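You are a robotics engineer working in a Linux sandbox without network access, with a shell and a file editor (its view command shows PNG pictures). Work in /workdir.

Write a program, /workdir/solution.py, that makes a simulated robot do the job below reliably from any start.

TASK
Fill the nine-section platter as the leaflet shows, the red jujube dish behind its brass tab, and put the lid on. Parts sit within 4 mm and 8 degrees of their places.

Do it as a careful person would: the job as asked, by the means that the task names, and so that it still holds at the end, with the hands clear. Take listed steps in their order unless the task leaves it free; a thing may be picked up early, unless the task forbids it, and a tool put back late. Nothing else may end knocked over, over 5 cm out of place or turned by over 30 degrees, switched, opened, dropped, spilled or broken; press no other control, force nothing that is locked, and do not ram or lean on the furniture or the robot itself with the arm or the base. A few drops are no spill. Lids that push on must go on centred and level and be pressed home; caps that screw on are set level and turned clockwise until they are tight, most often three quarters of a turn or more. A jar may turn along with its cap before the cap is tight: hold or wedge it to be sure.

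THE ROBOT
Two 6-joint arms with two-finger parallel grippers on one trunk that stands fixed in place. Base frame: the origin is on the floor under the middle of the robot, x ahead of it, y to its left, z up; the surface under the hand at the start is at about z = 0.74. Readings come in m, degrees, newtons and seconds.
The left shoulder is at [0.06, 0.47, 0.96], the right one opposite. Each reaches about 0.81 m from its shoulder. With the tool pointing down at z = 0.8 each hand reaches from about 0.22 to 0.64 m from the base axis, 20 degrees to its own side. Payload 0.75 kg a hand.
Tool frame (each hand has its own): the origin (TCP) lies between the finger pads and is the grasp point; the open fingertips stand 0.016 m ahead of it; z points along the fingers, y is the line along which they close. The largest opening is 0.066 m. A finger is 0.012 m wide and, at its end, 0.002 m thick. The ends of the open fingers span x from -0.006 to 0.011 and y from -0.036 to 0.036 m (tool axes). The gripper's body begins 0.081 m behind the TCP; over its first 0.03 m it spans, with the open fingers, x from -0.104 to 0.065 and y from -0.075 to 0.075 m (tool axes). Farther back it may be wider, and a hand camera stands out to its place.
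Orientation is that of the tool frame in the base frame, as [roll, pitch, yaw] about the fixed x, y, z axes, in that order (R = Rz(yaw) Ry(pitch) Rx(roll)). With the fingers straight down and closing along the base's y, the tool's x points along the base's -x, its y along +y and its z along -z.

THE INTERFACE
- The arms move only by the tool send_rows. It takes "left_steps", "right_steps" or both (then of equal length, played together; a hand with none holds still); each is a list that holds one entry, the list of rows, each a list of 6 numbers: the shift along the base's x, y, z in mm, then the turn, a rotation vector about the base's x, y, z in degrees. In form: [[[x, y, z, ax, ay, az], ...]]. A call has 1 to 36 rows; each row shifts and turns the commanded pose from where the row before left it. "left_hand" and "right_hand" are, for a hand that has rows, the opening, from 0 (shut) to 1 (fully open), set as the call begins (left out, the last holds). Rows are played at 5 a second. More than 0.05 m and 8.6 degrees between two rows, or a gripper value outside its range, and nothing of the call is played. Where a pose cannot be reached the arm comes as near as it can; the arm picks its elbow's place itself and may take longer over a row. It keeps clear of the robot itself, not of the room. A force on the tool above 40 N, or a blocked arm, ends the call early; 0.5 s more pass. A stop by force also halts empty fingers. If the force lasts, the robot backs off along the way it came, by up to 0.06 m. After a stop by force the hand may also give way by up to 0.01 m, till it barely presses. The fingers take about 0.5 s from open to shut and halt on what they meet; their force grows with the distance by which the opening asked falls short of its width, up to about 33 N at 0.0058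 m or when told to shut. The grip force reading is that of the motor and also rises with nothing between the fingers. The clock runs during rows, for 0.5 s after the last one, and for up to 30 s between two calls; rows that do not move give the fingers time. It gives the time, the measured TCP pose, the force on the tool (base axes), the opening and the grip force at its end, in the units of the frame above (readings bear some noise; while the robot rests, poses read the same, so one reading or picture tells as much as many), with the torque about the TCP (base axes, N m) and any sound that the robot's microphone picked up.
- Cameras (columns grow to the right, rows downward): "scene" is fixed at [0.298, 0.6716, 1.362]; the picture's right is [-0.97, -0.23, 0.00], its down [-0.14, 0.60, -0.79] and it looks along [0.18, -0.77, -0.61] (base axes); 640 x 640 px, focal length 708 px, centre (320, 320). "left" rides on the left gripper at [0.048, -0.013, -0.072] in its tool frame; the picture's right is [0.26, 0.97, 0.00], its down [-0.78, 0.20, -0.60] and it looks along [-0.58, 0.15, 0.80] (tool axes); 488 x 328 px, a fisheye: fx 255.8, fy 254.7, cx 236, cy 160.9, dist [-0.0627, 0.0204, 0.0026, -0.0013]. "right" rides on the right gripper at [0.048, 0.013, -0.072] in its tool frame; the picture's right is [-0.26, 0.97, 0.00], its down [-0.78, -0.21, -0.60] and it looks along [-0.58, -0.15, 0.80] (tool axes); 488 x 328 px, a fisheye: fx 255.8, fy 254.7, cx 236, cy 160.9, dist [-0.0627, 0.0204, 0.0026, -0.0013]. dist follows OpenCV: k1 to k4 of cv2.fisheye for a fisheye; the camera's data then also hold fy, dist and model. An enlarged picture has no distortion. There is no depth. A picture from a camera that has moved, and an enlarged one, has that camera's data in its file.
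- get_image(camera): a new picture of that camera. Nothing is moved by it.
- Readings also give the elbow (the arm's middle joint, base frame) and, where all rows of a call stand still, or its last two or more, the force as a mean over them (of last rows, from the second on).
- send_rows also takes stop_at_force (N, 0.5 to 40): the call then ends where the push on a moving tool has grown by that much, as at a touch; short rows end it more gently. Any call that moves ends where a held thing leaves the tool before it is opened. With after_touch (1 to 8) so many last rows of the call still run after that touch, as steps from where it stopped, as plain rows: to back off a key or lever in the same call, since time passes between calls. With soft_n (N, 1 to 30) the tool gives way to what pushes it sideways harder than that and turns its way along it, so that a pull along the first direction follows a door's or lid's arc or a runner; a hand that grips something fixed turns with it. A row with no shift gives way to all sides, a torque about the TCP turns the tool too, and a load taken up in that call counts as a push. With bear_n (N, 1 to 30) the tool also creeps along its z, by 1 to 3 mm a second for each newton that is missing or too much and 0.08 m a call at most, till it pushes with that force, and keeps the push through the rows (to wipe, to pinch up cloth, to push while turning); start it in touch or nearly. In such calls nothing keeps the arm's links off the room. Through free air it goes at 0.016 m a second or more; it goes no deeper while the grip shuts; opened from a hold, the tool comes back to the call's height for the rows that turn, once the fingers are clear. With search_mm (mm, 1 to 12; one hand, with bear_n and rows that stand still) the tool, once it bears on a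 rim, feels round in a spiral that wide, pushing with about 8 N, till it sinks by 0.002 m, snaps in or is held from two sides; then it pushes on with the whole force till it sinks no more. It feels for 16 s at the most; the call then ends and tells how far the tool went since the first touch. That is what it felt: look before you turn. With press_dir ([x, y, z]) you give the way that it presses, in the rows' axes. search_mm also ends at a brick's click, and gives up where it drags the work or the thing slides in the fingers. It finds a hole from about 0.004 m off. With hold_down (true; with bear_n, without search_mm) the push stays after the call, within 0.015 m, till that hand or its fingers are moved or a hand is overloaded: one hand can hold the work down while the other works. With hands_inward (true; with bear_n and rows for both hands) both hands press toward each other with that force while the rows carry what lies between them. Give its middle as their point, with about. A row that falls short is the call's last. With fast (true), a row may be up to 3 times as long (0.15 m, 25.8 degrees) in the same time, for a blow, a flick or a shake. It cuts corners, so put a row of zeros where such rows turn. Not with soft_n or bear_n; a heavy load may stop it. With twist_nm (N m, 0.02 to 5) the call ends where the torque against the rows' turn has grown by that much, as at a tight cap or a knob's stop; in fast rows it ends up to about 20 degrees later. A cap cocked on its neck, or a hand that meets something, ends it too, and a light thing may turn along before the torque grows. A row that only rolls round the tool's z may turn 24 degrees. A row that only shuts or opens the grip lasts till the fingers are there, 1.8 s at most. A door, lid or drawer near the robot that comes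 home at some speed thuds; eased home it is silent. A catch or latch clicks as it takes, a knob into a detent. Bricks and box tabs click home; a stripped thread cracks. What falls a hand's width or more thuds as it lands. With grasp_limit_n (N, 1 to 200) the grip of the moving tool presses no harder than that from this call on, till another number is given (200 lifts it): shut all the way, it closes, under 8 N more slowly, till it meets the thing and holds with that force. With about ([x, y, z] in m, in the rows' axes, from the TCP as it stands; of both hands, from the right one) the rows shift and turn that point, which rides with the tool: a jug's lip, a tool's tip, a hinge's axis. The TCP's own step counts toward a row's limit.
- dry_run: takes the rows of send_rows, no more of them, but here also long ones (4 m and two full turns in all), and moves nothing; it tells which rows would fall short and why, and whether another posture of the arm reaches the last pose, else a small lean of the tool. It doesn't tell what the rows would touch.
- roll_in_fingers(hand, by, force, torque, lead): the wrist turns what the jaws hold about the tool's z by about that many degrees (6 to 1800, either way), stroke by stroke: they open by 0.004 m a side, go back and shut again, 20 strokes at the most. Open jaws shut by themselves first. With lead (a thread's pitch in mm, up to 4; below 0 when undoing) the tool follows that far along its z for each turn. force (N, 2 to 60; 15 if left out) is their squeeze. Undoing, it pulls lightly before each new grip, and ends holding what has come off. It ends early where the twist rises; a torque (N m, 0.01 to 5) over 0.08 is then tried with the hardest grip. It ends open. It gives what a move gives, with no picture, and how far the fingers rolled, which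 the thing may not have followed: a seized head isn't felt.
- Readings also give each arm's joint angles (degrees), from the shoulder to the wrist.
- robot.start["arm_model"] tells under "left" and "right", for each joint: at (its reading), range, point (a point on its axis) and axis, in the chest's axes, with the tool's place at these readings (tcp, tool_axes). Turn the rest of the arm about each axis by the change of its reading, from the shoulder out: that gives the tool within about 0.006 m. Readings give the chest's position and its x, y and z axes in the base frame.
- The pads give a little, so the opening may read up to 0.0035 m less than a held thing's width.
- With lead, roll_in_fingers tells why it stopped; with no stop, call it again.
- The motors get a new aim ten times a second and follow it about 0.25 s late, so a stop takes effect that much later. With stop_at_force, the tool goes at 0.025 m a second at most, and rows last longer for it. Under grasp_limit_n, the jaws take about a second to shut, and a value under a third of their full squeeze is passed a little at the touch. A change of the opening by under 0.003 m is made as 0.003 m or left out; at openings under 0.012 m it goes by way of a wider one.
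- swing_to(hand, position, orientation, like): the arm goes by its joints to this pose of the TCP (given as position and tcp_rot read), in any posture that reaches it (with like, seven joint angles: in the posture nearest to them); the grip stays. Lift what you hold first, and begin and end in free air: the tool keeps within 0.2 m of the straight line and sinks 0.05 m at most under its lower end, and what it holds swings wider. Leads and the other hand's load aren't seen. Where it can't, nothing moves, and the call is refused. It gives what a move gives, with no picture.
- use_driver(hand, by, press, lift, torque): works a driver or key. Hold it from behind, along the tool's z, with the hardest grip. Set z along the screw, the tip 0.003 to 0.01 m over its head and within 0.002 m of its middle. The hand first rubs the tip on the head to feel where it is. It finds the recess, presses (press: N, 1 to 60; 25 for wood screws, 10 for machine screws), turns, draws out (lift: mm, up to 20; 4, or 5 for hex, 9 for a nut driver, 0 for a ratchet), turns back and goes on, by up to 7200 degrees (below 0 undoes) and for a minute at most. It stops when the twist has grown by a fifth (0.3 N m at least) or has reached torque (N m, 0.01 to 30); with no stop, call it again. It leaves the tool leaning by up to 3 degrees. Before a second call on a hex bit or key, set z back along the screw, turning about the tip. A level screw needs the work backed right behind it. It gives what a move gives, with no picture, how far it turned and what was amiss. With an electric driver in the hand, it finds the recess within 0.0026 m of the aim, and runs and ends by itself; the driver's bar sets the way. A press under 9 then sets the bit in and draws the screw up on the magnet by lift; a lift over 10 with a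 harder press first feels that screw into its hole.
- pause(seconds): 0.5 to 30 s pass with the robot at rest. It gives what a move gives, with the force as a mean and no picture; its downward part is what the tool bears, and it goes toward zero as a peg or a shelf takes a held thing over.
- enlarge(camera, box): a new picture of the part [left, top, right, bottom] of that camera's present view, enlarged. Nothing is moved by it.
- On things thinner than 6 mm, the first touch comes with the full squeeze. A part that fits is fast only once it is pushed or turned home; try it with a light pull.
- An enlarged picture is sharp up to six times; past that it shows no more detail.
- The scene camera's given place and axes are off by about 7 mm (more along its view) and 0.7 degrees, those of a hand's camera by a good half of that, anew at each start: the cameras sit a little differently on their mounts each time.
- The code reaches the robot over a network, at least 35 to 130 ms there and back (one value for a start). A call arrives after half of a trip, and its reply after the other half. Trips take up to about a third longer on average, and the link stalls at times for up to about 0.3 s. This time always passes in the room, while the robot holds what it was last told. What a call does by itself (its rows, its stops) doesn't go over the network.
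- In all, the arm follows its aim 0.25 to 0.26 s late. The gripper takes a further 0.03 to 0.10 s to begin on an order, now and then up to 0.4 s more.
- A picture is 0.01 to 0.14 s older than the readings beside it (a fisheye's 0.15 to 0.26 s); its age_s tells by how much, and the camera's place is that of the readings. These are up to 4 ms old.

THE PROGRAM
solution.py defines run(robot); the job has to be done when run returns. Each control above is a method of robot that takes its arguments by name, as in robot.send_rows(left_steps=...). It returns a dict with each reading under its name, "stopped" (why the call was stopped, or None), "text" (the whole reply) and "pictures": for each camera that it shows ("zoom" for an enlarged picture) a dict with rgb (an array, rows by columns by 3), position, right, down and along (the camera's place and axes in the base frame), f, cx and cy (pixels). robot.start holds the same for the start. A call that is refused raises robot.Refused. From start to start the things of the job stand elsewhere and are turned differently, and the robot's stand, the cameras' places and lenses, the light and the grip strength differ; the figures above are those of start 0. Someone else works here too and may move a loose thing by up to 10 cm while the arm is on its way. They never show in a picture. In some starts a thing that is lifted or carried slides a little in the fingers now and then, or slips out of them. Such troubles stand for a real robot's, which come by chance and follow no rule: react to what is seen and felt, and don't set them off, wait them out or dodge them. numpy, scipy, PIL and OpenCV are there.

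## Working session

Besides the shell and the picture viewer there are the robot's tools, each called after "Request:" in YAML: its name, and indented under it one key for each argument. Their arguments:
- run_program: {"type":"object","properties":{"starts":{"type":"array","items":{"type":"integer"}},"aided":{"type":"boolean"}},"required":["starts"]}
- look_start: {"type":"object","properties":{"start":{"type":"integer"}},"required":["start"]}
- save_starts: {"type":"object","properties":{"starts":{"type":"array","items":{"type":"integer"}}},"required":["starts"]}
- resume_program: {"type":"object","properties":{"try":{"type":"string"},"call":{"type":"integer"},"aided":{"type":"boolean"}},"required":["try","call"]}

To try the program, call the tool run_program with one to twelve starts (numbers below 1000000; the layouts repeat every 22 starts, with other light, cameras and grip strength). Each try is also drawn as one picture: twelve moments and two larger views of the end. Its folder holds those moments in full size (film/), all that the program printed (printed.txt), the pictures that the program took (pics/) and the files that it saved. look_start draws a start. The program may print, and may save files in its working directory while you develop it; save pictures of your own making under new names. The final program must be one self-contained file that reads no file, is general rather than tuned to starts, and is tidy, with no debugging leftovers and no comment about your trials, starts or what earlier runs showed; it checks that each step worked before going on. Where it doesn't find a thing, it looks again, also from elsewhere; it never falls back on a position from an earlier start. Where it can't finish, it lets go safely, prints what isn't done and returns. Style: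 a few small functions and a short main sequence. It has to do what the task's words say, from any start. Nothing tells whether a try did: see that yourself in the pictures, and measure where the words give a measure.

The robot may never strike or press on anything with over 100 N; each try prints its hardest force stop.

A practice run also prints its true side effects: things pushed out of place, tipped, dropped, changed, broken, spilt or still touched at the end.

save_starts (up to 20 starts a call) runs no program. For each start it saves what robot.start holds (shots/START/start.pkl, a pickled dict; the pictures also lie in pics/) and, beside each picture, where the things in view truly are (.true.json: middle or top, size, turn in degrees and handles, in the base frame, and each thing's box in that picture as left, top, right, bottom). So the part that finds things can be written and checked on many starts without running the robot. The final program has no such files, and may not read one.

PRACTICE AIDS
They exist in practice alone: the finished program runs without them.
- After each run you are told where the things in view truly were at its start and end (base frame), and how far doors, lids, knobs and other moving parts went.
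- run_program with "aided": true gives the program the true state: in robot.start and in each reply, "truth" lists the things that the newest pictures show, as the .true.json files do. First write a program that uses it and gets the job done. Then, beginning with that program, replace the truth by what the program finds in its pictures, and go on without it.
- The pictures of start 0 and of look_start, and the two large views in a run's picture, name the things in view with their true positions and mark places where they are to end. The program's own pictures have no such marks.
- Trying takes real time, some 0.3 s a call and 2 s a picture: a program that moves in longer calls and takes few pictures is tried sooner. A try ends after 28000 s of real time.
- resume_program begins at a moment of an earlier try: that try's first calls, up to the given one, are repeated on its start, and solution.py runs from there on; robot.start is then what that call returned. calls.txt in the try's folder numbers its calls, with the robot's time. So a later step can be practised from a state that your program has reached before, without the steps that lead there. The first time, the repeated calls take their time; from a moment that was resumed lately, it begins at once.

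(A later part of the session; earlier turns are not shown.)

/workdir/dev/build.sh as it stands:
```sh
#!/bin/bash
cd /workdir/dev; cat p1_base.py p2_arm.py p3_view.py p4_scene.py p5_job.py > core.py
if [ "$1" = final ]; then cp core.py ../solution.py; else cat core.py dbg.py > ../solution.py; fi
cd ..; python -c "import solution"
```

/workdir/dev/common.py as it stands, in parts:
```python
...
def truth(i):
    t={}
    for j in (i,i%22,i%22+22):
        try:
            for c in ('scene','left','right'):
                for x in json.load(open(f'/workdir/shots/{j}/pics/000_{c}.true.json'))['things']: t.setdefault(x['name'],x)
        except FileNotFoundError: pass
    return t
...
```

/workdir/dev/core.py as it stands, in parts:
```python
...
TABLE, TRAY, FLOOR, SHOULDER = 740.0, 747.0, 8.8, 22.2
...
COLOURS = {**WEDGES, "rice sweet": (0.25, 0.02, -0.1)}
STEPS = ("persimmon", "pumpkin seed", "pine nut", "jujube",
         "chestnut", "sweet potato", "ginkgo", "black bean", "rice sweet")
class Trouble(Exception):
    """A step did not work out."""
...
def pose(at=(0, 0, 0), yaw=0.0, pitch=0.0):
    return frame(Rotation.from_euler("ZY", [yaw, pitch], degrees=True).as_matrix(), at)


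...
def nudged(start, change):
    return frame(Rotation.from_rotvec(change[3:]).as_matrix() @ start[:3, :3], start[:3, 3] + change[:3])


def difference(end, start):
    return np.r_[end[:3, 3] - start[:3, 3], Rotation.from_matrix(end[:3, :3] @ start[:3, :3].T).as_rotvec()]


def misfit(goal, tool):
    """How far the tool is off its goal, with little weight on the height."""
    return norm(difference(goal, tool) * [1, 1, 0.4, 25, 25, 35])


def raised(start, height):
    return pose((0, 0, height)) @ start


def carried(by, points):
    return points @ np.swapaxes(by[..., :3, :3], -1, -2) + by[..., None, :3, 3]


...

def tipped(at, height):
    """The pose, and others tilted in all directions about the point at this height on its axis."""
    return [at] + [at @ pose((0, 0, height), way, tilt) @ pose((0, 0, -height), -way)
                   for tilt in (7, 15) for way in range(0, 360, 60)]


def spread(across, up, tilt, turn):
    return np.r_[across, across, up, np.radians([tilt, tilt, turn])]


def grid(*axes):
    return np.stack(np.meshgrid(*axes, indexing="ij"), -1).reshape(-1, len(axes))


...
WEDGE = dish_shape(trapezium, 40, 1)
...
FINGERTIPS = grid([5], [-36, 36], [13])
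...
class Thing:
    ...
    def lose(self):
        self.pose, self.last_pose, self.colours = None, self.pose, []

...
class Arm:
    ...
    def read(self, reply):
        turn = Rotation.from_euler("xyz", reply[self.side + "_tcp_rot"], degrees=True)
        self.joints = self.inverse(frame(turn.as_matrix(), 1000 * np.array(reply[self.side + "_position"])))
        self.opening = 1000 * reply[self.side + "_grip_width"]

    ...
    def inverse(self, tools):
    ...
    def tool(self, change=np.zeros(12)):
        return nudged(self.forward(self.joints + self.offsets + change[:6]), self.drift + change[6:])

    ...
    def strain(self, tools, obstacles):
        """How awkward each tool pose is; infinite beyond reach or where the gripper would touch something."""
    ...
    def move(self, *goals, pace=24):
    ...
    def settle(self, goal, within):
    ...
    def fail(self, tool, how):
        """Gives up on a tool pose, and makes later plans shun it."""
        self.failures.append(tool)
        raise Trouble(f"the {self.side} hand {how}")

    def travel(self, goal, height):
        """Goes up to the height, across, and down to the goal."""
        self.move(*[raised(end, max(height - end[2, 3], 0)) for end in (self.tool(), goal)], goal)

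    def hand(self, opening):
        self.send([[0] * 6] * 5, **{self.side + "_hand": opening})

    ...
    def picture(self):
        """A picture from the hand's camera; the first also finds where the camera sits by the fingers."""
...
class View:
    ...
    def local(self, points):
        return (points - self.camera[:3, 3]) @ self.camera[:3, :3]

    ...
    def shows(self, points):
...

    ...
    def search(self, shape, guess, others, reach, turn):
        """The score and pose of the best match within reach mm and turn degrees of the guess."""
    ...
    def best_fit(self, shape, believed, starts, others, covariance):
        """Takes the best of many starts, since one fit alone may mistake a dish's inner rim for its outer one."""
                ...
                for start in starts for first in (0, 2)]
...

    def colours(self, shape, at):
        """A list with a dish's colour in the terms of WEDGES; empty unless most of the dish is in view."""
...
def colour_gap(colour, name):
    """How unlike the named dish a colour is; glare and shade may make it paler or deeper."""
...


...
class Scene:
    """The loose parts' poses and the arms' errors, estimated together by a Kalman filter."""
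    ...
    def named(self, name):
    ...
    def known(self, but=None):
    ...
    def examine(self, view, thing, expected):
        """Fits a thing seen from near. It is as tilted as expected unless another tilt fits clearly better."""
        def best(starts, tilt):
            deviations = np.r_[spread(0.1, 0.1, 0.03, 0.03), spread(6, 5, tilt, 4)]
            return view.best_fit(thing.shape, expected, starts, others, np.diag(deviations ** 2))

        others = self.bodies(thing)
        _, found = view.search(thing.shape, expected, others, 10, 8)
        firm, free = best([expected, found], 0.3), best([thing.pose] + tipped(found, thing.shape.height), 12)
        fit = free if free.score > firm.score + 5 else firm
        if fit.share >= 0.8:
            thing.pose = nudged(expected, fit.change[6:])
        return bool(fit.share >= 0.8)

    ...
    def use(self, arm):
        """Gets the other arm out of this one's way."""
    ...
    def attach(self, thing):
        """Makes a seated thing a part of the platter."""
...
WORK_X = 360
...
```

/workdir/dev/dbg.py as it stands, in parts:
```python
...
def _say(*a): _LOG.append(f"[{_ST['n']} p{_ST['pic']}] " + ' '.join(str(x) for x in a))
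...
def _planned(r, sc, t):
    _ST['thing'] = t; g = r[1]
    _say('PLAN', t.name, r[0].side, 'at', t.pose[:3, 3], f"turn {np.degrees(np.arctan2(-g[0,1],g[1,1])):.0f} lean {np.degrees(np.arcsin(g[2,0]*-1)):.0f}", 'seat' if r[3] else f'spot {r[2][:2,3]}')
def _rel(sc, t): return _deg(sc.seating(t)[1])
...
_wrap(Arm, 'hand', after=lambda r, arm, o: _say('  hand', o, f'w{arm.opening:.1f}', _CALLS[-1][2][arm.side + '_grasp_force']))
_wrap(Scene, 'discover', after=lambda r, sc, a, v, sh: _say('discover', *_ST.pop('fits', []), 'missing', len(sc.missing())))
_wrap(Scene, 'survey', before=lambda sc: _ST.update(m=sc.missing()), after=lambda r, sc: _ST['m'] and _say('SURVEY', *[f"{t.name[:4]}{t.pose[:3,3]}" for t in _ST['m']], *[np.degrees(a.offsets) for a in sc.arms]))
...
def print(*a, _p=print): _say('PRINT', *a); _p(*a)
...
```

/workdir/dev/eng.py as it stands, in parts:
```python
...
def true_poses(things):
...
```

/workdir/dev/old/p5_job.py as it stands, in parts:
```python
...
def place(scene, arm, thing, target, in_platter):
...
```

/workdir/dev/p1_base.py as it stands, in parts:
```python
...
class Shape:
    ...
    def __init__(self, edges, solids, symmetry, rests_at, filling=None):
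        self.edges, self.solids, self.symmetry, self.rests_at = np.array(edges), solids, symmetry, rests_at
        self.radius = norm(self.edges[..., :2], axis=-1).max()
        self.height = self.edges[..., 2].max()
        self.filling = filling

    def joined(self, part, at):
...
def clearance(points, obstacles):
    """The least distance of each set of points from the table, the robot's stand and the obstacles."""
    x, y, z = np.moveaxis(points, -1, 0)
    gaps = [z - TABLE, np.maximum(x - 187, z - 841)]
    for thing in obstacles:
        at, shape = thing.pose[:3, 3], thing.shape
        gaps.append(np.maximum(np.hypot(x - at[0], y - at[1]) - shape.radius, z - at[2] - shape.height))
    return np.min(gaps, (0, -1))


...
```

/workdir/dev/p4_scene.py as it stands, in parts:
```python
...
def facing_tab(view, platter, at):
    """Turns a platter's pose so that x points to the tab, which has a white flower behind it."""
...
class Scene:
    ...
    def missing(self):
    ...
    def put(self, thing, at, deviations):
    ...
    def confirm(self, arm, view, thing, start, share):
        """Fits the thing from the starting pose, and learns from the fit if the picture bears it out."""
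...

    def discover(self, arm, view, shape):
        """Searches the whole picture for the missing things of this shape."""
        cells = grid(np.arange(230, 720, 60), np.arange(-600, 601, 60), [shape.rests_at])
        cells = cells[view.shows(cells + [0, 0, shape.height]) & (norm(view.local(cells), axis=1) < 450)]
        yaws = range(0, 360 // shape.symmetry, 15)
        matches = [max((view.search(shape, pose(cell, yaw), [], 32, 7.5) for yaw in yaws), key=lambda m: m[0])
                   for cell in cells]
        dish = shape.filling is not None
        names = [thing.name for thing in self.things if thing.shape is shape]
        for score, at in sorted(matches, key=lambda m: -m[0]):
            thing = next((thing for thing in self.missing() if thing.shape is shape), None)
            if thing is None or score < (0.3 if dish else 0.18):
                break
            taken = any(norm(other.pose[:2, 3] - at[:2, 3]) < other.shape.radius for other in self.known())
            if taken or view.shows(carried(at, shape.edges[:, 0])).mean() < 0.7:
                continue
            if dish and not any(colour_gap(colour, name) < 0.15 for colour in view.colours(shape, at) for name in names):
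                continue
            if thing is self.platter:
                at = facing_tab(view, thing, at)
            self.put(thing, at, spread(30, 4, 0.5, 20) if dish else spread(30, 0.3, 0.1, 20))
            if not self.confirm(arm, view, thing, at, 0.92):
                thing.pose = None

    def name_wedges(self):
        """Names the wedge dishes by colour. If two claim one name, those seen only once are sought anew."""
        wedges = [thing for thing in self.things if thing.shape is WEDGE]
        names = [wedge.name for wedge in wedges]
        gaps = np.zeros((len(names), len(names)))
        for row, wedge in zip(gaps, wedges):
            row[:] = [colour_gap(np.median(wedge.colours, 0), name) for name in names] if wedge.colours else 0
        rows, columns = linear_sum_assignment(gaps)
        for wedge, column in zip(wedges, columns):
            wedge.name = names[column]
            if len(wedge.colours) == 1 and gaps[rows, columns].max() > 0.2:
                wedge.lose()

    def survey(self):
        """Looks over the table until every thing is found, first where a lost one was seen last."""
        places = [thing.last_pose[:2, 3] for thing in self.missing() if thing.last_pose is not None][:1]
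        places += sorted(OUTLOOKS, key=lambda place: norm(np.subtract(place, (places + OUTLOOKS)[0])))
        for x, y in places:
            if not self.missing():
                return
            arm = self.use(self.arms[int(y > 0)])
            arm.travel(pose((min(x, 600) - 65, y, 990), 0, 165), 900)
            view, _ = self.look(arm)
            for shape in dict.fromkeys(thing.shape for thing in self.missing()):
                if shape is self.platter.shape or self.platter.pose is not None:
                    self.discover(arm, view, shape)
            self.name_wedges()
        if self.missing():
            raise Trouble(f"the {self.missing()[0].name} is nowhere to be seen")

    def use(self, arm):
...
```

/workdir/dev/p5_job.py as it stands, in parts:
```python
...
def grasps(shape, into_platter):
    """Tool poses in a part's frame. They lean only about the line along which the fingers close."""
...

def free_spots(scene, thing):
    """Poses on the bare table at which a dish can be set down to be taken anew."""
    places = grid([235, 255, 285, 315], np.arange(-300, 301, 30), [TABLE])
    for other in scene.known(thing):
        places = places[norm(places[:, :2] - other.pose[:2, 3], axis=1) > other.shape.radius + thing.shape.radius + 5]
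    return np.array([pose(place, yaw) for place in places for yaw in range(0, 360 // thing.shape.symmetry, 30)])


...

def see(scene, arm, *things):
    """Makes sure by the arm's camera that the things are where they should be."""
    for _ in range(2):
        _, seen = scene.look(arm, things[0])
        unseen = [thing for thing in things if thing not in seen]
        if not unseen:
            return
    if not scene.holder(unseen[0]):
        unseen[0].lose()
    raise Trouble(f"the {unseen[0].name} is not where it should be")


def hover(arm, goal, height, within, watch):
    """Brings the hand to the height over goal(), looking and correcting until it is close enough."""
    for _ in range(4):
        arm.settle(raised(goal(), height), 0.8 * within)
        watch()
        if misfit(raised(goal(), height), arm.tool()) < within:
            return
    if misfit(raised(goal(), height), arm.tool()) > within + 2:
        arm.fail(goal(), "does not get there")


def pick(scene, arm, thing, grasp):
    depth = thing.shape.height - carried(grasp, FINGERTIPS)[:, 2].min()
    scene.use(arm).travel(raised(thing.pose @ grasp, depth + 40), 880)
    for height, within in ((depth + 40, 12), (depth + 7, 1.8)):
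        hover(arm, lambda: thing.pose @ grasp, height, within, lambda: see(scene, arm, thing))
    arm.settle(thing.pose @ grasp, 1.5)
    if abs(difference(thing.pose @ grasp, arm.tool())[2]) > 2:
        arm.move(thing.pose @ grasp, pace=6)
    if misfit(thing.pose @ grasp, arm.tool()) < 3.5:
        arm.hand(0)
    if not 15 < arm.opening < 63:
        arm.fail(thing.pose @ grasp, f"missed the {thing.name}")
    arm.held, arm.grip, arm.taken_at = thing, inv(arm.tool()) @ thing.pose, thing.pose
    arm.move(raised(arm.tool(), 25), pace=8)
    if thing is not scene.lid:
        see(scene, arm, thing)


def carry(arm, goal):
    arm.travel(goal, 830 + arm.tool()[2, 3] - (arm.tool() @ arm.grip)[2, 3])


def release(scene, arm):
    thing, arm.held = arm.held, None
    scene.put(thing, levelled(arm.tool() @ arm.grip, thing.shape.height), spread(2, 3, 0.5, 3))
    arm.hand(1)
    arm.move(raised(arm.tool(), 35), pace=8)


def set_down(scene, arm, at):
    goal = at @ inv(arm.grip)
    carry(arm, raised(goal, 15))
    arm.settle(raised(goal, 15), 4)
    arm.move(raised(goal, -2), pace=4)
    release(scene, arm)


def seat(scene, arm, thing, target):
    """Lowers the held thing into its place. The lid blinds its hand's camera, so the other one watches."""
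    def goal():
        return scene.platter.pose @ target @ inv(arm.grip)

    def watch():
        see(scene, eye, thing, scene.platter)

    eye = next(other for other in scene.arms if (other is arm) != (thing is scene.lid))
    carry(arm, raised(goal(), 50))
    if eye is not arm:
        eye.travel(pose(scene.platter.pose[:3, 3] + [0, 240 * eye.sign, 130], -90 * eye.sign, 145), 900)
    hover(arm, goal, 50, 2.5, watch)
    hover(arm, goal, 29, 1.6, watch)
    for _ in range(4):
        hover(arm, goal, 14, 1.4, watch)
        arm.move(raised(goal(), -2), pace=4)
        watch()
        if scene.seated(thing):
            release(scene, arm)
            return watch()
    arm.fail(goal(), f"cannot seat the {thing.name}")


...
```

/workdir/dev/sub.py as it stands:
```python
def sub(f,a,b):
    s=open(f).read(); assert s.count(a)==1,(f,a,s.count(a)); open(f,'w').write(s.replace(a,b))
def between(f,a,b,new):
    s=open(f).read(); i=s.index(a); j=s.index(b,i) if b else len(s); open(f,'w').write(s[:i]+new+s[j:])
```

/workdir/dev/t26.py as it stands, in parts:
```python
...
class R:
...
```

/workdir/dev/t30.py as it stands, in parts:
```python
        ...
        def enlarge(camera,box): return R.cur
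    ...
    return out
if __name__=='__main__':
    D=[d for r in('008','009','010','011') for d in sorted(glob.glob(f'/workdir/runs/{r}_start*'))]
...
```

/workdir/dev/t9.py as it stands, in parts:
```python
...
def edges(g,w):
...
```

View /workdir/dev/a.png

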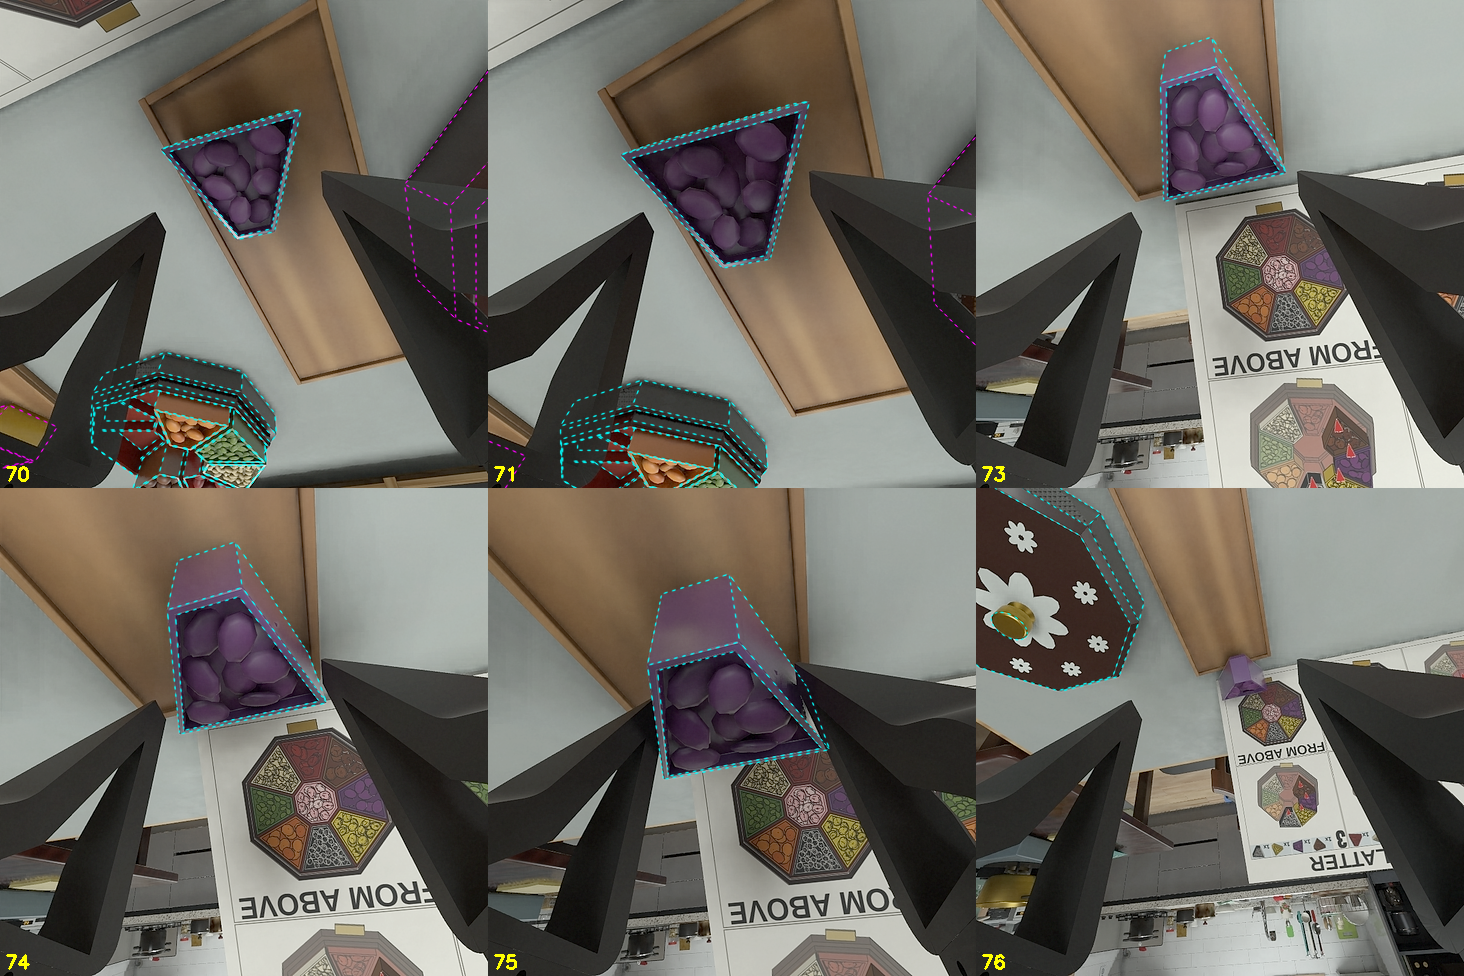

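```bash
cd /workdir/dev; cat t26.py; grep -h PLAN ../runs/008*/log.txt ../runs/010*/log.txt ../runs/011*/log.txt ../runs/012*/log.txt | grep -v "rice\|lid" | grep -c "turn -\?90"; grep PLAN ../runs/008*/log.txt ../runs/010*/log.txt ../runs/011*/log.txt ../runs/012*/log.txt | grep -v "rice\|lid" | grep -v "turn -\?90" | cut -c9-150
```

```text
from common import S,truth
import eng
from core import *
import sys
np.set_printoptions(precision=0,suppress=True,linewidth=170)
class R:
    def __init__(s,i): s.start=S(i)
for i in range(0,22,int(sys.argv[1])):
    sc=Scene(R(i)); P=eng.true_poses([x for x in truth(i).values() if 'leaf' not in x['name']]); out=[]
    for x in sc.things:
        k=next((k for k in P if k.startswith(x.name+' d') or k=={'platter':'eight-sided platter','lid':'platter lid'}.get(x.name)),None)
        if k: x.pose=P[k].copy(); x.pose[:3,3]*=1000
    sc.platter.pose[0,3]=WORK_X+8
    for n in STEPS+('lid',):
        x=sc.named(n); o=n[:4]+':'
        if x.pose is None: continue
        for _ in range(4):
            try: a,g,tg,inp=plan(sc,x)
            except Trouble: o+='NONE'; break
            T=sc.platter.pose@tg if inp else tg; O=sc.known(x); c=max(a.strain(x.pose@g,O),a.strain(T@g,O))
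            o+=f"{a.side[0]}{np.degrees(np.arcsin(-g[2,0])):.0f}"+(f'({c:.0f})' if c>4.5 else '')+('' if inp else f'>{tg[0,3]:.0f}>'); x.pose=T
            if inp: break
        x.pose=sc.platter.pose@sc.seats(x)[0]; sc.attach(x); out.append(o)
    print(i,*out)
98
008_start0/log.txt:[227 p76] PLAN black bean left at [613.1 274.  746.3] turn 180 lean 10 spot [235.  90.]
008_start1/log.txt:[149 p53] PLAN sweet potato right at [ 621.3 -226.3  747.1] turn -0 lean -17 spot [235.  90.]
008_start1/log.txt:[212 p74] PLAN black bean left at [620.4 273.4 746.1] turn 180 lean 10 spot [235.  90.]
008_start2/log.txt:[292 p93] PLAN black bean left at [617.3 202.6 746.5] turn 180 lean 17 spot [235.  60.]
010_start8/log.txt:[170 p52] PLAN sweet potato right at [ 658.  -167.4  748. ] turn 180 lean 30 spot [255. 150.]
010_start8/log.txt:[236 p72] PLAN black bean left at [675.9 316.9 745.7] turn 180 lean 24 spot [315. 240.]
011_start10/log.txt:[254 p85] PLAN black bean left at [621.1 272.7 745.5] turn 180 lean 10 spot [315. 210.]
011_start2/log.txt:[226 p74] PLAN black bean left at [616.8 203.4 747.1] turn 180 lean 17 spot [285.  90.]
011_start4/log.txt:[249 p76] PLAN black bean left at [613.3 280.8 745.4] turn 180 lean 10 spot [315. 180.]
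011_start6/log.txt:[162 p54] PLAN sweet potato right at [ 670.8 -279.6  746.4] turn 180 lean 24 spot [ 315. -300.]
011_start6/log.txt:[241 p75] PLAN black bean left at [670.5 222.4 747.8] turn 180 lean 30 spot [285.  60.]
012_start3/log.txt:[228 p69] PLAN sweet potato right at [ 610.9 -228.8  746.6] turn 180 lean -10 spot [ 315. -270.]
012_start3/log.txt:[247 p72] PLAN sweet potato right at [ 625.7 -228.   744.3] turn -0 lean 17 spot [ 315. -300.]
```

```bash
cd /workdir; sed -n '236,241p;253,259p' runs/012_start3/calls.txt | cut -c1-220; cat > solution.py <<'E'
import numpy as np
def run(robot):
    def where(tag):
        o=robot.enlarge(camera='right',box=[72,0,400,328])
        print(tag,[(t['centre'],t['yaw'],t['tilt']) for t in o['truth'] if 'sweet potato' in t['name']])
    def go(rows,**k):
        o=robot.send_rows(right_steps=[rows],**k); print(len(rows),o['right_position'],o['right_grip_width'],o['right_grasp_force'],(o['stopped'] or '')[:60]); return o['stopped']
    Z=[[0]*6]
    where('before')
    go(Z*9,right_hand=0,grasp_limit_n=5)
    for n in range(4):
        if go([[0,0,8,0,0,0]]*4+Z*2): break
        where('low')
        if go([[0,0,21,0,0,0]]*3+Z*4): break
        if go([[0,0,-19,0,0,0]]*5+Z*2): break
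        go(Z*5,right_hand=1); go(Z*9,right_hand=0)
    go(Z*5,right_hand=1)
    where('after')
E
```

```text
236 512.3 s enlarge
237 515.3 s send_rows
238 516.6 s send_rows
239 518.4 s send_rows
240 520.9 s send_rows
241 522.4 s send_rows
253 549.5 s send_rows
254 550.8 s send_rows
255 552.6 s send_rows
256 554.5 s send_rows
257 554.6 s enlarge
258 557.7 s send_rows
259 559.3 s send_rows
```

Request:
resume_program:
  try: "012_start3"
  call: 254
  aided: true

```text
start 3: the program ran to its end; ended at 560 s after 7 calls; force stops 0; side effects: none; picture: runs/013_start3/film.png
truly, at the start (base frame, m): eight-sided platter middle [0.531, -0.037, 0.757], turned -86.0 degrees; jujube dish middle [0.525, 0.16, 0.767], turned -87.0 degrees; pine nut dish middle [0.535, -0.242, 0.767], turned -92.0 degrees; pumpkin seed dish middle [0.431, 0.27, 0.767], turned -88.0 degrees; persimmon dish middle [0.441, -0.246, 0.767], turned -85.0 degrees; black bean dish middle [0.636, 0.278, 0.767], turned -50.0 degrees; ginkgo dish middle [0.431, 0.16, 0.767], turned -88.0 degrees; sweet potato dish middle [0.613, -0.222, 0.767], turned 82.0 degrees; chestnut dish middle [0.525, 0.27, 0.767], turned -94.0 degrees; rice sweet dish middle [0.619, 0.16, 0.775], turned -88.0 degrees; platter lid middle [0.52, -0.425, 0.779], turned -90.0 degrees; slim dish tray middle [0.535, -0.242, 0.745], turned -88.0 degrees; wide dish tray middle [0.525, 0.215, 0.745], turned -90.0 degrees
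truly, at the end (base frame, m): eight-sided platter middle [0.352, -0.038, 0.757], turned -85.0 degrees; jujube dish middle [0.297, -0.044, 0.769], turned -85.0 degrees; pine nut dish middle [0.32, -0.087, 0.769], turned -40.0 degrees; pumpkin seed dish middle [0.366, -0.1, 0.769], turned 6.0 degrees; persimmon dish middle [0.409, -0.078, 0.769], turned 51.0 degrees; black bean dish middle [0.636, 0.278, 0.767], turned -50.0 degrees; ginkgo dish middle [0.431, 0.16, 0.767], turned -88.0 degrees; sweet potato dish middle [0.68, -0.234, 0.771], turned 88.0 degrees; chestnut dish middle [0.312, 0.002, 0.769], turned -130.0 degrees; rice sweet dish middle [0.619, 0.16, 0.775], turned -88.0 degrees; platter lid middle [0.52, -0.425, 0.779], turned -90.0 degrees; slim dish tray middle [0.534, -0.242, 0.745], turned -88.0 degrees; nine-section platter leaflet middle [0.807, -0.063, 0.873], turned -93.0 degrees; wide dish tray middle [0.525, 0.215, 0.745], turned -90.0 degrees
before [([0.626, -0.221, 0.767], 91.0, 0)]
9 [0.6316, -0.2205, 0.7848] 0.0575 7.1 
6 [0.6244, -0.2243, 0.7892] 0.0566 3.9 
low [([0.619, -0.226, 0.772], 90.0, 0)]
7 [0.6294, -0.2222, 0.8558] 0.0324 0.0 stopped in row 7 (right hand): the held thing left the tool;
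5 [0.6292, -0.2222, 0.8559] 0.066 0.1 
after [([0.68, -0.234, 0.771], 88.0, 14)]
```

```bash
cd /workdir/dev; ./build.sh; python - <<'E'
import glob,re,numpy as np
np.set_printoptions(precision=0,suppress=True,linewidth=200)
A={'seat':[],'spot':[]}; B=[]
for r in('008','010','011','012'):
  for d in glob.glob(f'/workdir/runs/{r}_start*'):
    L=open(d+'/log.txt').read().split('\n')
    for i,l in enumerate(L):
        if 'PLAN' in l:
            kind='spot' if 'spot' in l else 'seat'; flank=not re.search('turn -?90',l) and not re.search('rice|lid',l)
            m=[x for x in L[i+1:i+4] if 'move '+re.search('left|right',l)[0] in x]
            if m: B.append(np.array(re.search(r'miss \[([^\]]*)',m[0])[1].split(),float))
        if 'PICKED' in l and 'miss' in L[i+1]:
            e=np.array(re.search(r'miss \[([^\]]*)',L[i+1])[1].split(),float); A[kind].append(e)
            if flank: print(d[-11:],e[:3],end='; ')
print()
for k,v in list(A.items())+[('approach',B)]: print(k,len(v),np.percentile(np.array(v)[:,2],[0,5,25,50,75,95,100]),np.percentile(np.linalg.norm(np.array(v)[:,:2],axis=1),[50,95,100]))
E
```

```text
/008_start0 [ 0. -1.  8.]; /008_start1 [ 4. -4.  1.]; /008_start1 [ 4. -8.  7.]; /008_start2 [ 0. -4.  7.]; /010_start8 [-2. -2. -2.]; /010_start8 [ 2. -0.  8.]; /011_start6 [8. 5. 7.]; /011_start6 [-1. -2.  6.]; /011_start4 [ 4. -4.  8.]; 011_start10 [-2.  1.  8.]; /011_start2 [ 4. -6.  8.]; 
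seat 88 [-13. -10.  -4.  -0.   2.   5.   8.] [ 2.  5. 15.]
spot 18 [-2. -2.  0.  5.  8.  8.  8.] [2. 9. 9.]
approach 125 [-28. -23. -16.  -8.  -0.   5. 359.] [  5.  14. 562.]
```

```bash
cd /workdir/dev; cp -r p?_*.py old/ ; python - <<'E'
from sub import *
between('p5_job.py','def free_spots(','def see(','''def by_flanks(thing, holds):
    """Whether each hold is by a wedge's tapering sides, from between which it can shoot out."""
    return (thing.shape is WEDGE) & (abs(holds[..., 1, 1]) > 0.7)


def room(scene, thing, places):
    """How much room the thing would have beside the others at each place."""
    return np.min([norm(places[..., :2] - other.pose[:2, 3], axis=-1) - other.shape.radius
                   for other in scene.known(thing)], 0) - thing.shape.radius


def open_way(scene, thing, ends):
    return room(scene, thing, np.linspace(thing.pose[:3, 3], ends[..., :3, 3], 20)).min(0) > 0


def free_spots(scene, thing):
    """Poses on the bare table at which a dish can be set down to be taken anew."""
    places = grid([235, 255, 285, 315], np.arange(-300, 301, 30), [TABLE])
    return np.array([pose(place, yaw) for place in places[room(scene, thing, places) > 5]
                     for yaw in range(0, 360 // thing.shape.symmetry, 30)])


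def plan(scene, thing):
    """The arm, the grasp, and either the seat or a spot on the table for the thing's next move."""
    others, seats = scene.known(thing), np.array(scene.seats(thing))
    fine, rough = grasps(thing.shape, True), grasps(thing.shape, False)
    spots = free_spots(scene, thing)
    seating = {arm: arm.strain(scene.platter.pose @ seats[:, None] @ fine, others) for arm in scene.arms}
    retaking = np.array([arm.strain(spots[:, None] @ fine, others) for arm in scene.arms])
    onward = (retaking + np.array([seating[arm].min(0, keepdims=True) for arm in scene.arms]).clip(max=18)).min((0, 2))
    detour = 4 + onward[:, None] + by_flanks(thing, rough) * np.where(open_way(scene, thing, spots), 3, 25)[:, None]
    options = []
    for arm in scene.arms:
        for holds, targets, later in ((fine, seats, seating[arm]),
                                      (rough, spots, arm.strain(spots[:, None] @ rough, others) + detour)):
            costs = arm.strain(thing.pose @ holds, others) + later
            target, hold = np.unravel_index(costs.argmin(), costs.shape)
            options.append((costs.min(), arm, holds[hold], targets[target], targets is seats))
    cost, *best = min(options, key=lambda option: option[0])
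    if np.isinf(cost):
        thing.lose()
        raise Trouble(f"no way to reach the {thing.name}")
    return best


''')
between('p5_job.py','def hover(','def release(','''def hover(arm, goal, height, within, watch):
    """Brings the hand to goal(height), looking and correcting until it is close enough."""
    for _ in range(4):
        arm.settle(goal(height), 0.8 * within)
        watch()
        if misfit(goal(height), arm.tool()) < within:
            return
    if misfit(goal(height), arm.tool()) > within + 2:
        arm.fail(goal(0), "does not get there")


def pick(scene, arm, thing, grasp):
    def goal(height):
        return thing.pose @ raised(grasp, height)

    def watch():
        see(scene, arm, thing)

    depth = thing.shape.height - carried(grasp, FINGERTIPS)[:, 2].min()
    scene.use(arm).travel(goal(depth + 40), 880)
    hover(arm, goal, depth + 40, 12, watch)
    hover(arm, goal, depth + 7, 1.8, watch)
    arm.settle(goal(0), 1.5)
    if abs(difference(goal(0), arm.tool())[2]) > 2:
        arm.move(goal(0), pace=6)
    if misfit(goal(0), arm.tool()) < 3.5:
        arm.hand(0)
    if not 15 < arm.opening < 63:
        arm.fail(goal(0), f"missed the {thing.name}")
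    arm.held, arm.grip, arm.taken_at = thing, inv(arm.tool()) @ thing.pose, thing.pose
    arm.move(raised(arm.tool(), 25), pace=8)
    if thing is not scene.lid:
        watch()


def carry(scene, arm, goal):
    """Carries the held thing above all others; one that is held by its flanks stays low where it can."""
    low = by_flanks(arm.held, arm.grip) and open_way(scene, arm.held, goal @ arm.grip)
    arm.travel(goal, (TRAY + 20 if low else 830) + arm.tool()[2, 3] - (arm.tool() @ arm.grip)[2, 3])


''')
sub('p5_job.py','carry(arm, raised(goal, 15))','carry(scene, arm, raised(goal, 15))')
sub('p5_job.py','''    def goal():
        return scene.platter.pose @ target @ inv(arm.grip)''','''    def goal(height):
        return scene.platter.pose @ raised(target, height) @ inv(arm.grip)''')
sub('p5_job.py','carry(arm, raised(goal(), 50))','carry(scene, arm, goal(50))')
sub('p5_job.py','arm.move(raised(goal(), -2), pace=4)','arm.move(goal(-2), pace=4)')
sub('p5_job.py','arm.fail(goal(), f"cannot seat','arm.fail(goal(0), f"cannot seat')
sub('t26.py','''o+=f"{a.side[0]}{np''','''o+=('F' if open_way(sc,x,T) else 'HIGH' )*int(by_flanks(x,g))+f"{a.side[0]}{np''')
E
./build.sh; time python t26.py 1
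```

```text
0 pers:r0 pump:l0>285>r17 pine:r0 juju:l-10 ches:l0 swee:r35(5) gink:l10 blac:l-10>315>l-17 rice:l24 lid:r0
1 pers:r0 pump:l0>285>r-17 pine:r0 juju:l0 ches:l0 swee:Fr10>285>r-10 gink:l10 blac:l-10>315>l-24 rice:l24 lid:r0
2 pers:r0 pump:l10>235>r0 pine:r0 juju:l17 ches:l-10 swee:r-10 gink:l17 blac:Fl17>285>r10 rice:l30 lid:r0
3 pers:r0 pump:l0>285>r-17 pine:r0 juju:l10 ches:l0 swee:r17>315>r-10 gink:l10 blac:l-10>315>l-17 rice:l24 lid:r0
4 pers:r0 pump:l0>235>r0 pine:r0 juju:l10 ches:l0 swee:r-10 gink:l10 blac:l10>235>r0 rice:l24 lid:r0
5 pers:r0 pump:l0>285>r-17 pine:r0 juju:l-10 ches:l0 swee:Fr17>285>r-10 gink:l10 blac:l-10>315>l-17 rice:l24 lid:r0
6 pers:r0 pump:l0>285>r-10 pine:r0 juju:l-24 ches:l-10 swee:Fr24>315>r0 gink:l17 blac:Fl-24>285>r0 rice:l40 lid:r0
7 pers:r0 pump:l0>285>r17 pine:r0 juju:l-10 ches:l0 swee:r-10 gink:l10 blac:l-10>285>r17 rice:l24 lid:r0
8 pers:r0 pump:l-17 pine:r-10 juju:l-10 ches:l0 swee:Fr-24>315>r30(5) gink:l0 blac:Fl17>315>l-10 rice:l-24 lid:r-10
9 pers:r0 pump:l0>235>r0 pine:r0 juju:l10 ches:l0 swee:Fr17>285>r-10 gink:l10 blac:l-10>315>l-17 rice:l24 lid:r0
10 pers:r0 pump:l0>285>r-17 pine:r0 juju:l-10 ches:l0 swee:r17 gink:l10 blac:l-10>315>l-17 rice:l24 lid:r0
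11 pers:r0 pump:l-17 pine:r-10 juju:l-10 ches:l0 swee:NONE gink:l0 blac:Fl24>315>l-10 rice:l30 lid:r0
12 pers:r0 pump:l0>285>r17 pine:r0 juju:l10 ches:l0 swee:r24 gink:l10 blac:Fl17>315>l-24 rice:l30 lid:r0
13 pers:r0 pump:l0>285>r-17 pine:r0 juju:l10 ches:l0 swee:r-10 gink:l10 blac:l-17>315>l-17 rice:l24 lid:r0
14 pers:r0 pump:l-17 pine:r-10 juju:l-10 ches:l0 swee:Fr35>315>r30(5) gink:l0 blac:Fl17>315>l-10 rice:l30 lid:r10
15 pers:r0 pump:l0>235>r0 pine:r0 juju:l0 ches:l0 swee:r17 gink:l10 blac:l-10>315>l-17 rice:l24 lid:r0
16 pers:r0 pump:l0>235>r0 pine:r0 juju:l-10 ches:l0 swee:r24 gink:l10 blac:Fl10>315>l-17 rice:l-24 lid:r0
17 pers:r0 pump:l-17 pine:r-10 juju:l-10 ches:l0 swee:Fr-24>315>r24 gink:l0 blac:Fl17>315>l-10 rice:l30 lid:r0
18 pers:r0 pump:l0>285>r17 pine:r0 juju:l-10 ches:l0 swee:r-10 gink:l10 blac:l-17>285>r17 rice:l24 lid:r0
19 pers:r0 pump:l-17 pine:r-10 juju:l-10 ches:l0 swee:Fr-24>315>r30(5) gink:l0 blac:Fl24>315>l-10 rice:l35 lid:r-10
20 pers:r0 pump:l10>235>r0 pine:r0 juju:l17 ches:l-10 swee:r17 gink:l17 blac:l24>235>r0 rice:l30 lid:r0
21 pers:r0 pump:l10>235>r0 pine:r0 juju:l17 ches:l-10 swee:r-10 gink:l17 blac:Fl17>285>r10 rice:l30 lid:r0
real	0m52.629s
user	0m51.678s
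sys	0m1.128s
```

```bash
cd /workdir/dev; cat > t32.py <<'E'
exec(open('t26.py').read().split('for i in range')[0])
np.set_printoptions(precision=1)
for i in (11,14,19,8):
    sc=Scene(R(i)); P=eng.true_poses([x for x in truth(i).values() if 'leaf' not in x['name']])
    for x in sc.things:
        k=next((k for k in P if k.startswith(x.name+' d') or k=={'platter':'eight-sided platter','lid':'platter lid'}.get(x.name)),None)
        if k: x.pose=P[k].copy(); x.pose[:3,3]*=1000
    sc.platter.pose[0,3]=WORK_X+8
    for n in STEPS[:5]:
        x=sc.named(n); x.pose=sc.platter.pose@sc.seats(x)[0]; sc.attach(x)
    x=sc.named('sweet potato'); a=sc.arms[0]; g=grasps(WEDGE,False)
    print(i,x.pose[:3,3],np.degrees(np.arctan2(x.pose[1,0],x.pose[0,0])),'lid',sc.lid.pose[:2,3],a.shoulder,a.links)
    print(a.strain(x.pose@g,sc.known(x)).reshape(4,-1)[2:]); print(a.strain(x.pose@g,[]).reshape(4,-1)[2:])
    if i==11: print(np.degrees(a.inverse((x.pose@g)[20:]))[:,2:])
E
python t32.py
```

```text
11 [ 665. -207.  747.] 27.0 lid [ 570. -375.] [  60.1 -469.9  960. ] [305.9 300.  199.7]
[[inf inf inf inf inf inf inf inf inf inf]
 [inf inf inf inf inf inf inf inf inf inf]]
[[inf inf inf inf inf 2.3 inf 1.6 2.2 3.7]
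 [inf inf inf inf inf inf inf inf inf inf]]
[[  9.3  -0.   87.2  -3.5]
 [  9.3   0.7  77.1  -3.8]
 [  9.3  -0.6  96.8  -3.3]
 [  9.3   1.2  69.7  -4.1]
 [  9.3  -1.  103.2  -3.3]
 [ 31.3   2.1  50.9  -4.9]
 [  9.3  -1.3 109.4  -3.3]
 [ 42.8   3.3  38.2  -6.2]
 [ 50.    5.   28.6  -7.9]
 [ 56.    8.3  19.6 -11.2]
 [  9.3   0.   87.2 176.5]
 [  9.3  -0.6  96.9 176.6]
 [  9.3   0.7  77.  176.2]
 [  9.3  -1.  103.4 176.7]
 [ 19.2   1.3  64.5 175.8]
 [  9.3  -1.4 109.8 176.7]
 [ 37.2   2.2  47.5 174.8]
 [  9.3  -1.7 115.  176.6]
 [  9.3  -2.  119.4 176.6]
 [  9.3  -2.3 123.6 176.5]]
14 [ 673. -174.  747.] -176.0 lid [ 599. -369.] [  60.  -470.   960.1] [305.8 300.  199.7]
[[inf inf inf inf inf inf inf inf inf inf]
 [inf inf inf inf inf inf inf inf 4.3 4.6]]
[[inf inf inf inf inf inf inf inf inf inf]
 [inf inf inf inf inf inf inf inf 2.6 2.7]]
19 [ 657. -169.  747.] -176.0 lid [ 568. -378.] [  60.1 -469.9  960. ] [305.8 300.1 199.8]
[[inf inf inf inf inf inf 2.9 inf inf inf]
 [inf inf inf inf inf inf inf 2.4 2.4 3.1]]
[[inf inf inf inf inf inf 2.9 inf inf inf]
 [inf inf inf inf inf inf inf 2.3 2.1 2.6]]
8 [ 652. -173.  747.] -172.0 lid [ 607. -375.] [  59.9 -470.1  960. ] [305.9 300.  199.7]
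[[inf inf inf inf inf inf 3.7 inf inf inf]
 [inf inf inf inf inf 3.9 inf 3.2 3.5 4.6]]
[[inf inf inf inf inf inf 2.1 inf inf inf]
 [inf inf inf inf inf 2.8 inf 1.7 2.  2.9]]
```

```bash
cd /workdir/dev; python - <<'E'
from sub import *
sub('p1_base.py','''        self.radius = norm(self.edges[..., :2], axis=-1).max()
        self.height = self.edges[..., 2].max()
        self.filling = filling
''','''        radii, heights = norm(self.edges[..., :2], axis=-1), self.edges[..., 2]
        self.radius, self.height, self.filling = radii.max(), heights.max(), filling
        self.cylinders = {heights[radii > self.radius / 3].max(): self.radius}
        self.cylinders.setdefault(self.height, self.radius / 3)
''')
sub('p1_base.py','''        at, shape = thing.pose[:3, 3], thing.shape
        gaps.append(np.maximum(np.hypot(x - at[0], y - at[1]) - shape.radius, z - at[2] - shape.height))
''','''        off_axis, above = np.hypot(x - thing.pose[0, 3], y - thing.pose[1, 3]), z - thing.pose[2, 3]
        gaps += [np.maximum(off_axis - radius, above - height) for height, radius in thing.shape.cylinders.items()]
''')
E
./build.sh; cat > t33.py <<'E'
exec(open('t26.py').read().split('for i in range')[0])
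from multiprocessing import Pool
def scene(i):
    sc=Scene(R(i)); P=eng.true_poses([x for x in truth(i).values() if 'leaf' not in x['name']])
    for x in sc.things:
        k=next((k for k in P if k.startswith(x.name+' d') or k=={'platter':'eight-sided platter','lid':'platter lid'}.get(x.name)),None)
        if k: x.pose=P[k].copy(); x.pose[:3,3]*=1000
    sc.platter.pose[0,3]=WORK_X+8
    return sc
def work(i):
    out=[]
    for name in ('sweet potato','black bean'):
        sc=scene(i)
        for n in STEPS[:STEPS.index(name)]:
            x=sc.named(n); x.pose=sc.platter.pose@sc.seats(x)[0]; sc.attach(x)
        x=sc.named(name)
        if x.pose is None: continue
        at=x.pose[:3,3].copy(); y0=np.degrees(np.arctan2(x.pose[1,0],x.pose[0,0])); o=''
        for yaw in range(-180,180,15):
            x.pose=pose(at+[10,0,0],yaw)
            try: a,g,tg,inp=plan(sc,x); o+=('f' if open_way(sc,x,tg) else 'H') if by_flanks(x,g) else '.'
            except Trouble: o+='X'
        out.append(f"{at[:2]} {y0:4.0f} {o}")
    return f"{i:2d} "+' | '.join(out)
if __name__=='__main__':
    with Pool(2) as p: print('\n'.join(p.map(work,range(0,22),1)))
E
time OMP_NUM_THREADS=1 python t33.py
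```

```text
 0 [ 633. -243.] -179 ffff........fff......... | [619. 270.]  176 ..........ff..........ff
 1 [ 619. -230.] -177 .fff........fff......... | [619. 270.]  176 ..........ff..........ff
 2 [ 604. -271.] -176 ........................ | [614. 212.]  174 f........fff.........fff
 3 [ 613. -222.]   -8 .fff.........ff......... | [636. 278.] -140 f........ffff.........ff
 4 [ 628. -256.]  154 .ff.........fff......... | [613. 279.] -179 ...........f...........f
 5 [ 637. -249.]  176 ffff........fff......... | [614. 280.] -180 ...........f...........f
 6 [ 669. -280.] -177 ffff.......fffff.......f | [669. 220.]  176 fX.....XfffffX......ffff
 7 [ 602. -231.] -175 .ff..........ff......... | [619. 270.]  176 ..........ff..........ff
 8 [ 652. -173.] -172 ffffX.....Xffffff......f | [673. 311.]  172 ff.......fffff.......fff
 9 [ 631. -229.] -176 ffff........ffff........ | [619. 270.]  176 ..........ff..........ff
10 [ 606. -214.]  126 .fff.........ff......... | [619. 264.]  175 ..........ff..........ff
11 [ 665. -207.]   27 ffffX.....XfffffX......f | [676. 309.]  173 ff.......fffff.......fff
12 [ 619. -230.] -177 .fff........fff......... | [630. 266.]  174 f.........ff..........ff
13 [ 593. -233.] -177 ..f...........f......... | [634. 260.] -169 f........ffff.........ff
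14 [ 673. -174.] -176 fffXXX....XXffffXX.....X | [674. 318.]  179 ff.......fffff.......fff
15 [ 602. -220.] -171 .ff..........ff......... | [619. 270.]  176 ..........ff..........ff
16 [ 608. -218.] -172 .ff..........ff......... | [629. 271.]  174 f.........ff..........ff
17 [ 652. -181.] -173 fffff......ffffff......f | [669. 315.]  178 ff.......ffff.........ff
18 [ 607. -243.] -180 .ff..........ff......... | [621. 256.]  174 ..........ff..........ff
19 [ 657. -169.] -176 fffffX.....Xfffff......f | [679. 318.]  179 ff.......fffff.......fff
20 [ 631. -279.] -180 .ff.........fff......... | [621. 223.]  179 f........fff.........fff
21 [ 619. -267.] -176 .ff..........ff......... | [619. 220.]  176 f........fff.........fff
real	2m4.328s
user	3m52.842s
sys	0m12.424s
```

```bash
cd /workdir/dev; python - <<'E'
from sub import *
between('p1_base.py','def tipped(','def spread(','''def tipped(at, height, tilts):
    """The pose tilted in all directions about the point at this height on its axis."""
    return [at @ pose((0, 0, height), way, tilt) @ pose((0, 0, -height), -way)
            for tilt in tilts for way in range(0, 360, 60 if tilt < 20 else 45)]


''')
sub('p4_scene.py','''        firm, free = best([expected, found], 0.3), best([thing.pose] + tipped(found, thing.shape.height), 12)
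''','''        firm = best([expected, found], 0.3)
        free = best([thing.pose, found] + tipped(found, thing.shape.height, (7, 15)), 12)
''')
E
./build.sh; cat > t34.py <<'E'
from core import *
import pickle,time
np.set_printoptions(precision=2,suppress=True,linewidth=200)
s,C,sh=pickle.load(open('../runs/012_start3/log.pkl','rb')); P=[c[2]['pictures']['zoom'] for c in C if c[0]=='enlarge']; sh={x[0]:x for x in sh}
lens=None
class R:
    start=s
    def enlarge(camera,box): return R.cur
sc=Scene(R); n=-1
for k,kw,o in C:
    if k!='enlarge':
        for a in sc.arms: a.read(o)
        continue
    n+=1; arm=next(a for a in sc.arms if a.side==kw['camera']); R.cur=o
    if n<2: arm.picture()
    if n in range(76,90):
        v=arm.picture(); v.camera=sh[n][1]; last=np.array([570,-240,747]); t0=time.time()
        if not v.shows(np.array([[684,-235,790.]]))[0]: continue
        cells = grid(np.arange(230, 720, 60), np.arange(-600, 601, 60), [747])
        cells = cells[v.shows(cells + [0, 0, 40]) & (norm(v.local(cells), axis=1) < 450)&(norm(cells-last,axis=1)<160)]
        turns=[t for y in range(0,360,15) for t in tipped(pose((0,0,3),y),20,(14,27))]
        M=sorted([max((v.search(WEDGE,pose(c)@t,[],32,7.5) for t in turns),key=lambda m:m[0]) for c in cells],key=lambda m:-m[0])
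        print(n,len(cells),'dist',norm(v.local(np.array([684,-235,760]))).round(),round(time.time()-t0))
        for score,at in M[:6]:
            g=min([colour_gap(c,'sweet potato') for c in v.colours(WEDGE,at)]+[9])
            if g>0.3: continue
            f=v.best_fit(WEDGE,at,[at],[],np.diag(np.r_[spread(2,2,.5,.5),spread(30,6,8,20)]**2)); A=nudged(at,f.change[6:])
            print('  ',f"search {score:.2f} gap {g:.2f} share {f.share:.2f} score {f.score:.0f}",carried(A,np.array([[0,0,20]]))[0].round(),A[:3,2],np.degrees(np.arctan2(A[1,0],A[0,0])).round())
E
time python t34.py
```

```text
76 20 dist 376.0 11
   search 0.36 gap 0.09 share 1.00 score 11 [ 682. -235.  771.] [0.45 0.03 0.89] -4.0
   search 0.35 gap 0.09 share 1.00 score 11 [ 682. -235.  771.] [0.45 0.03 0.89] -3.0
   search 0.31 gap 0.30 share 0.88 score 7 [ 750. -193.  768.] [0.02 0.5  0.87] 131.0
78 18 dist 363.0 10
   search 0.41 gap 0.08 share 1.00 score 11 [ 682. -235.  771.] [ 0.44 -0.    0.9 ] -3.0
   search 0.41 gap 0.08 share 1.00 score 11 [ 682. -235.  771.] [0.44 0.   0.9 ] -3.0
   search 0.35 gap 0.28 share 0.97 score 7 [ 749. -186.  770.] [-0.49  0.21  0.85] -115.0
79 15 dist 469.0 6
80 16 dist 443.0 7
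82 5 dist 575.0 2
real	0m41.384s
user	0m41.455s
sys	0m0.292s
```

```bash
cd /workdir/dev; python - <<'E'
from sub import *
between('p4_scene.py','    def discover(','    def name_wedges(','''    def discover(self, arm, view, shape, fell_at=None):
        """Searches the picture for missing things of this shape; near where a dish fell, for a tilted one."""
        cells = grid(np.arange(230, 720, 60), np.arange(-600, 601, 60), [shape.rests_at])
        cells = cells[view.shows(cells + [0, 0, shape.height]) & (norm(view.local(cells), axis=1) < 450)]
        turns = [pose(yaw=yaw) for yaw in range(0, 360 // shape.symmetry, 15)]
        dish = shape.filling is not None
        deviations = spread(30, 4, 0.5, 20) if dish else spread(30, 0.3, 0.1, 20)
        if fell_at is not None:
            cells, deviations = cells[norm(cells[:, :2] - fell_at[:2, 3], axis=1) < 160], spread(30, 6, 8, 20)
            turns = [tilted for turn in turns for tilted in tipped(raised(turn, 3), shape.height / 2, (14, 27))]
        matches = [max((view.search(shape, pose(cell) @ turn, [], 32, 7.5) for turn in turns), key=lambda m: m[0])
                   for cell in cells]
        names = [thing.name for thing in self.things if thing.shape is shape]
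        for score, at in sorted(matches, key=lambda m: -m[0]):
            thing = next((thing for thing in self.missing() if thing.shape is shape), None)
            if thing is None or score < (0.3 if dish else 0.18):
                break
            taken = any(norm(other.pose[:2, 3] - at[:2, 3]) < other.shape.radius for other in self.known())
            if taken or view.shows(carried(at, shape.edges[:, 0])).mean() < 0.7:
                continue
            if dish and not any(colour_gap(colour, name) < 0.15 for colour in view.colours(shape, at) for name in names):
                continue
            if thing is self.platter:
                at = facing_tab(view, thing, at)
            self.put(thing, at, deviations)
            if not self.confirm(arm, view, thing, at, 0.92):
                thing.pose = None

''')
sub('p4_scene.py','''                    self.discover(arm, view, shape)
''','''                    self.discover(arm, view, shape)
            for thing in self.missing():
                if thing.name in COLOURS and thing.last_pose is not None:
                    self.discover(arm, view, thing.shape, thing.last_pose)
''')
sub('dbg.py','after=lambda r, sc, a, v, sh: _say(\'discover\',','after=lambda r, sc, a, v, sh, *f: _say(\'discover\' + \'-tilt\' * len(f),')
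sub('dbg.py',"'seat' if r[3] else f'spot {r[2][:2,3]}')","'seat' if r[3] else f'spot {r[2][:2,3]}', f'tilt{np.degrees(np.arccos(min(t.pose[2,2],1))):.0f}')")
E
./build.sh
```

```text
(no output)
```

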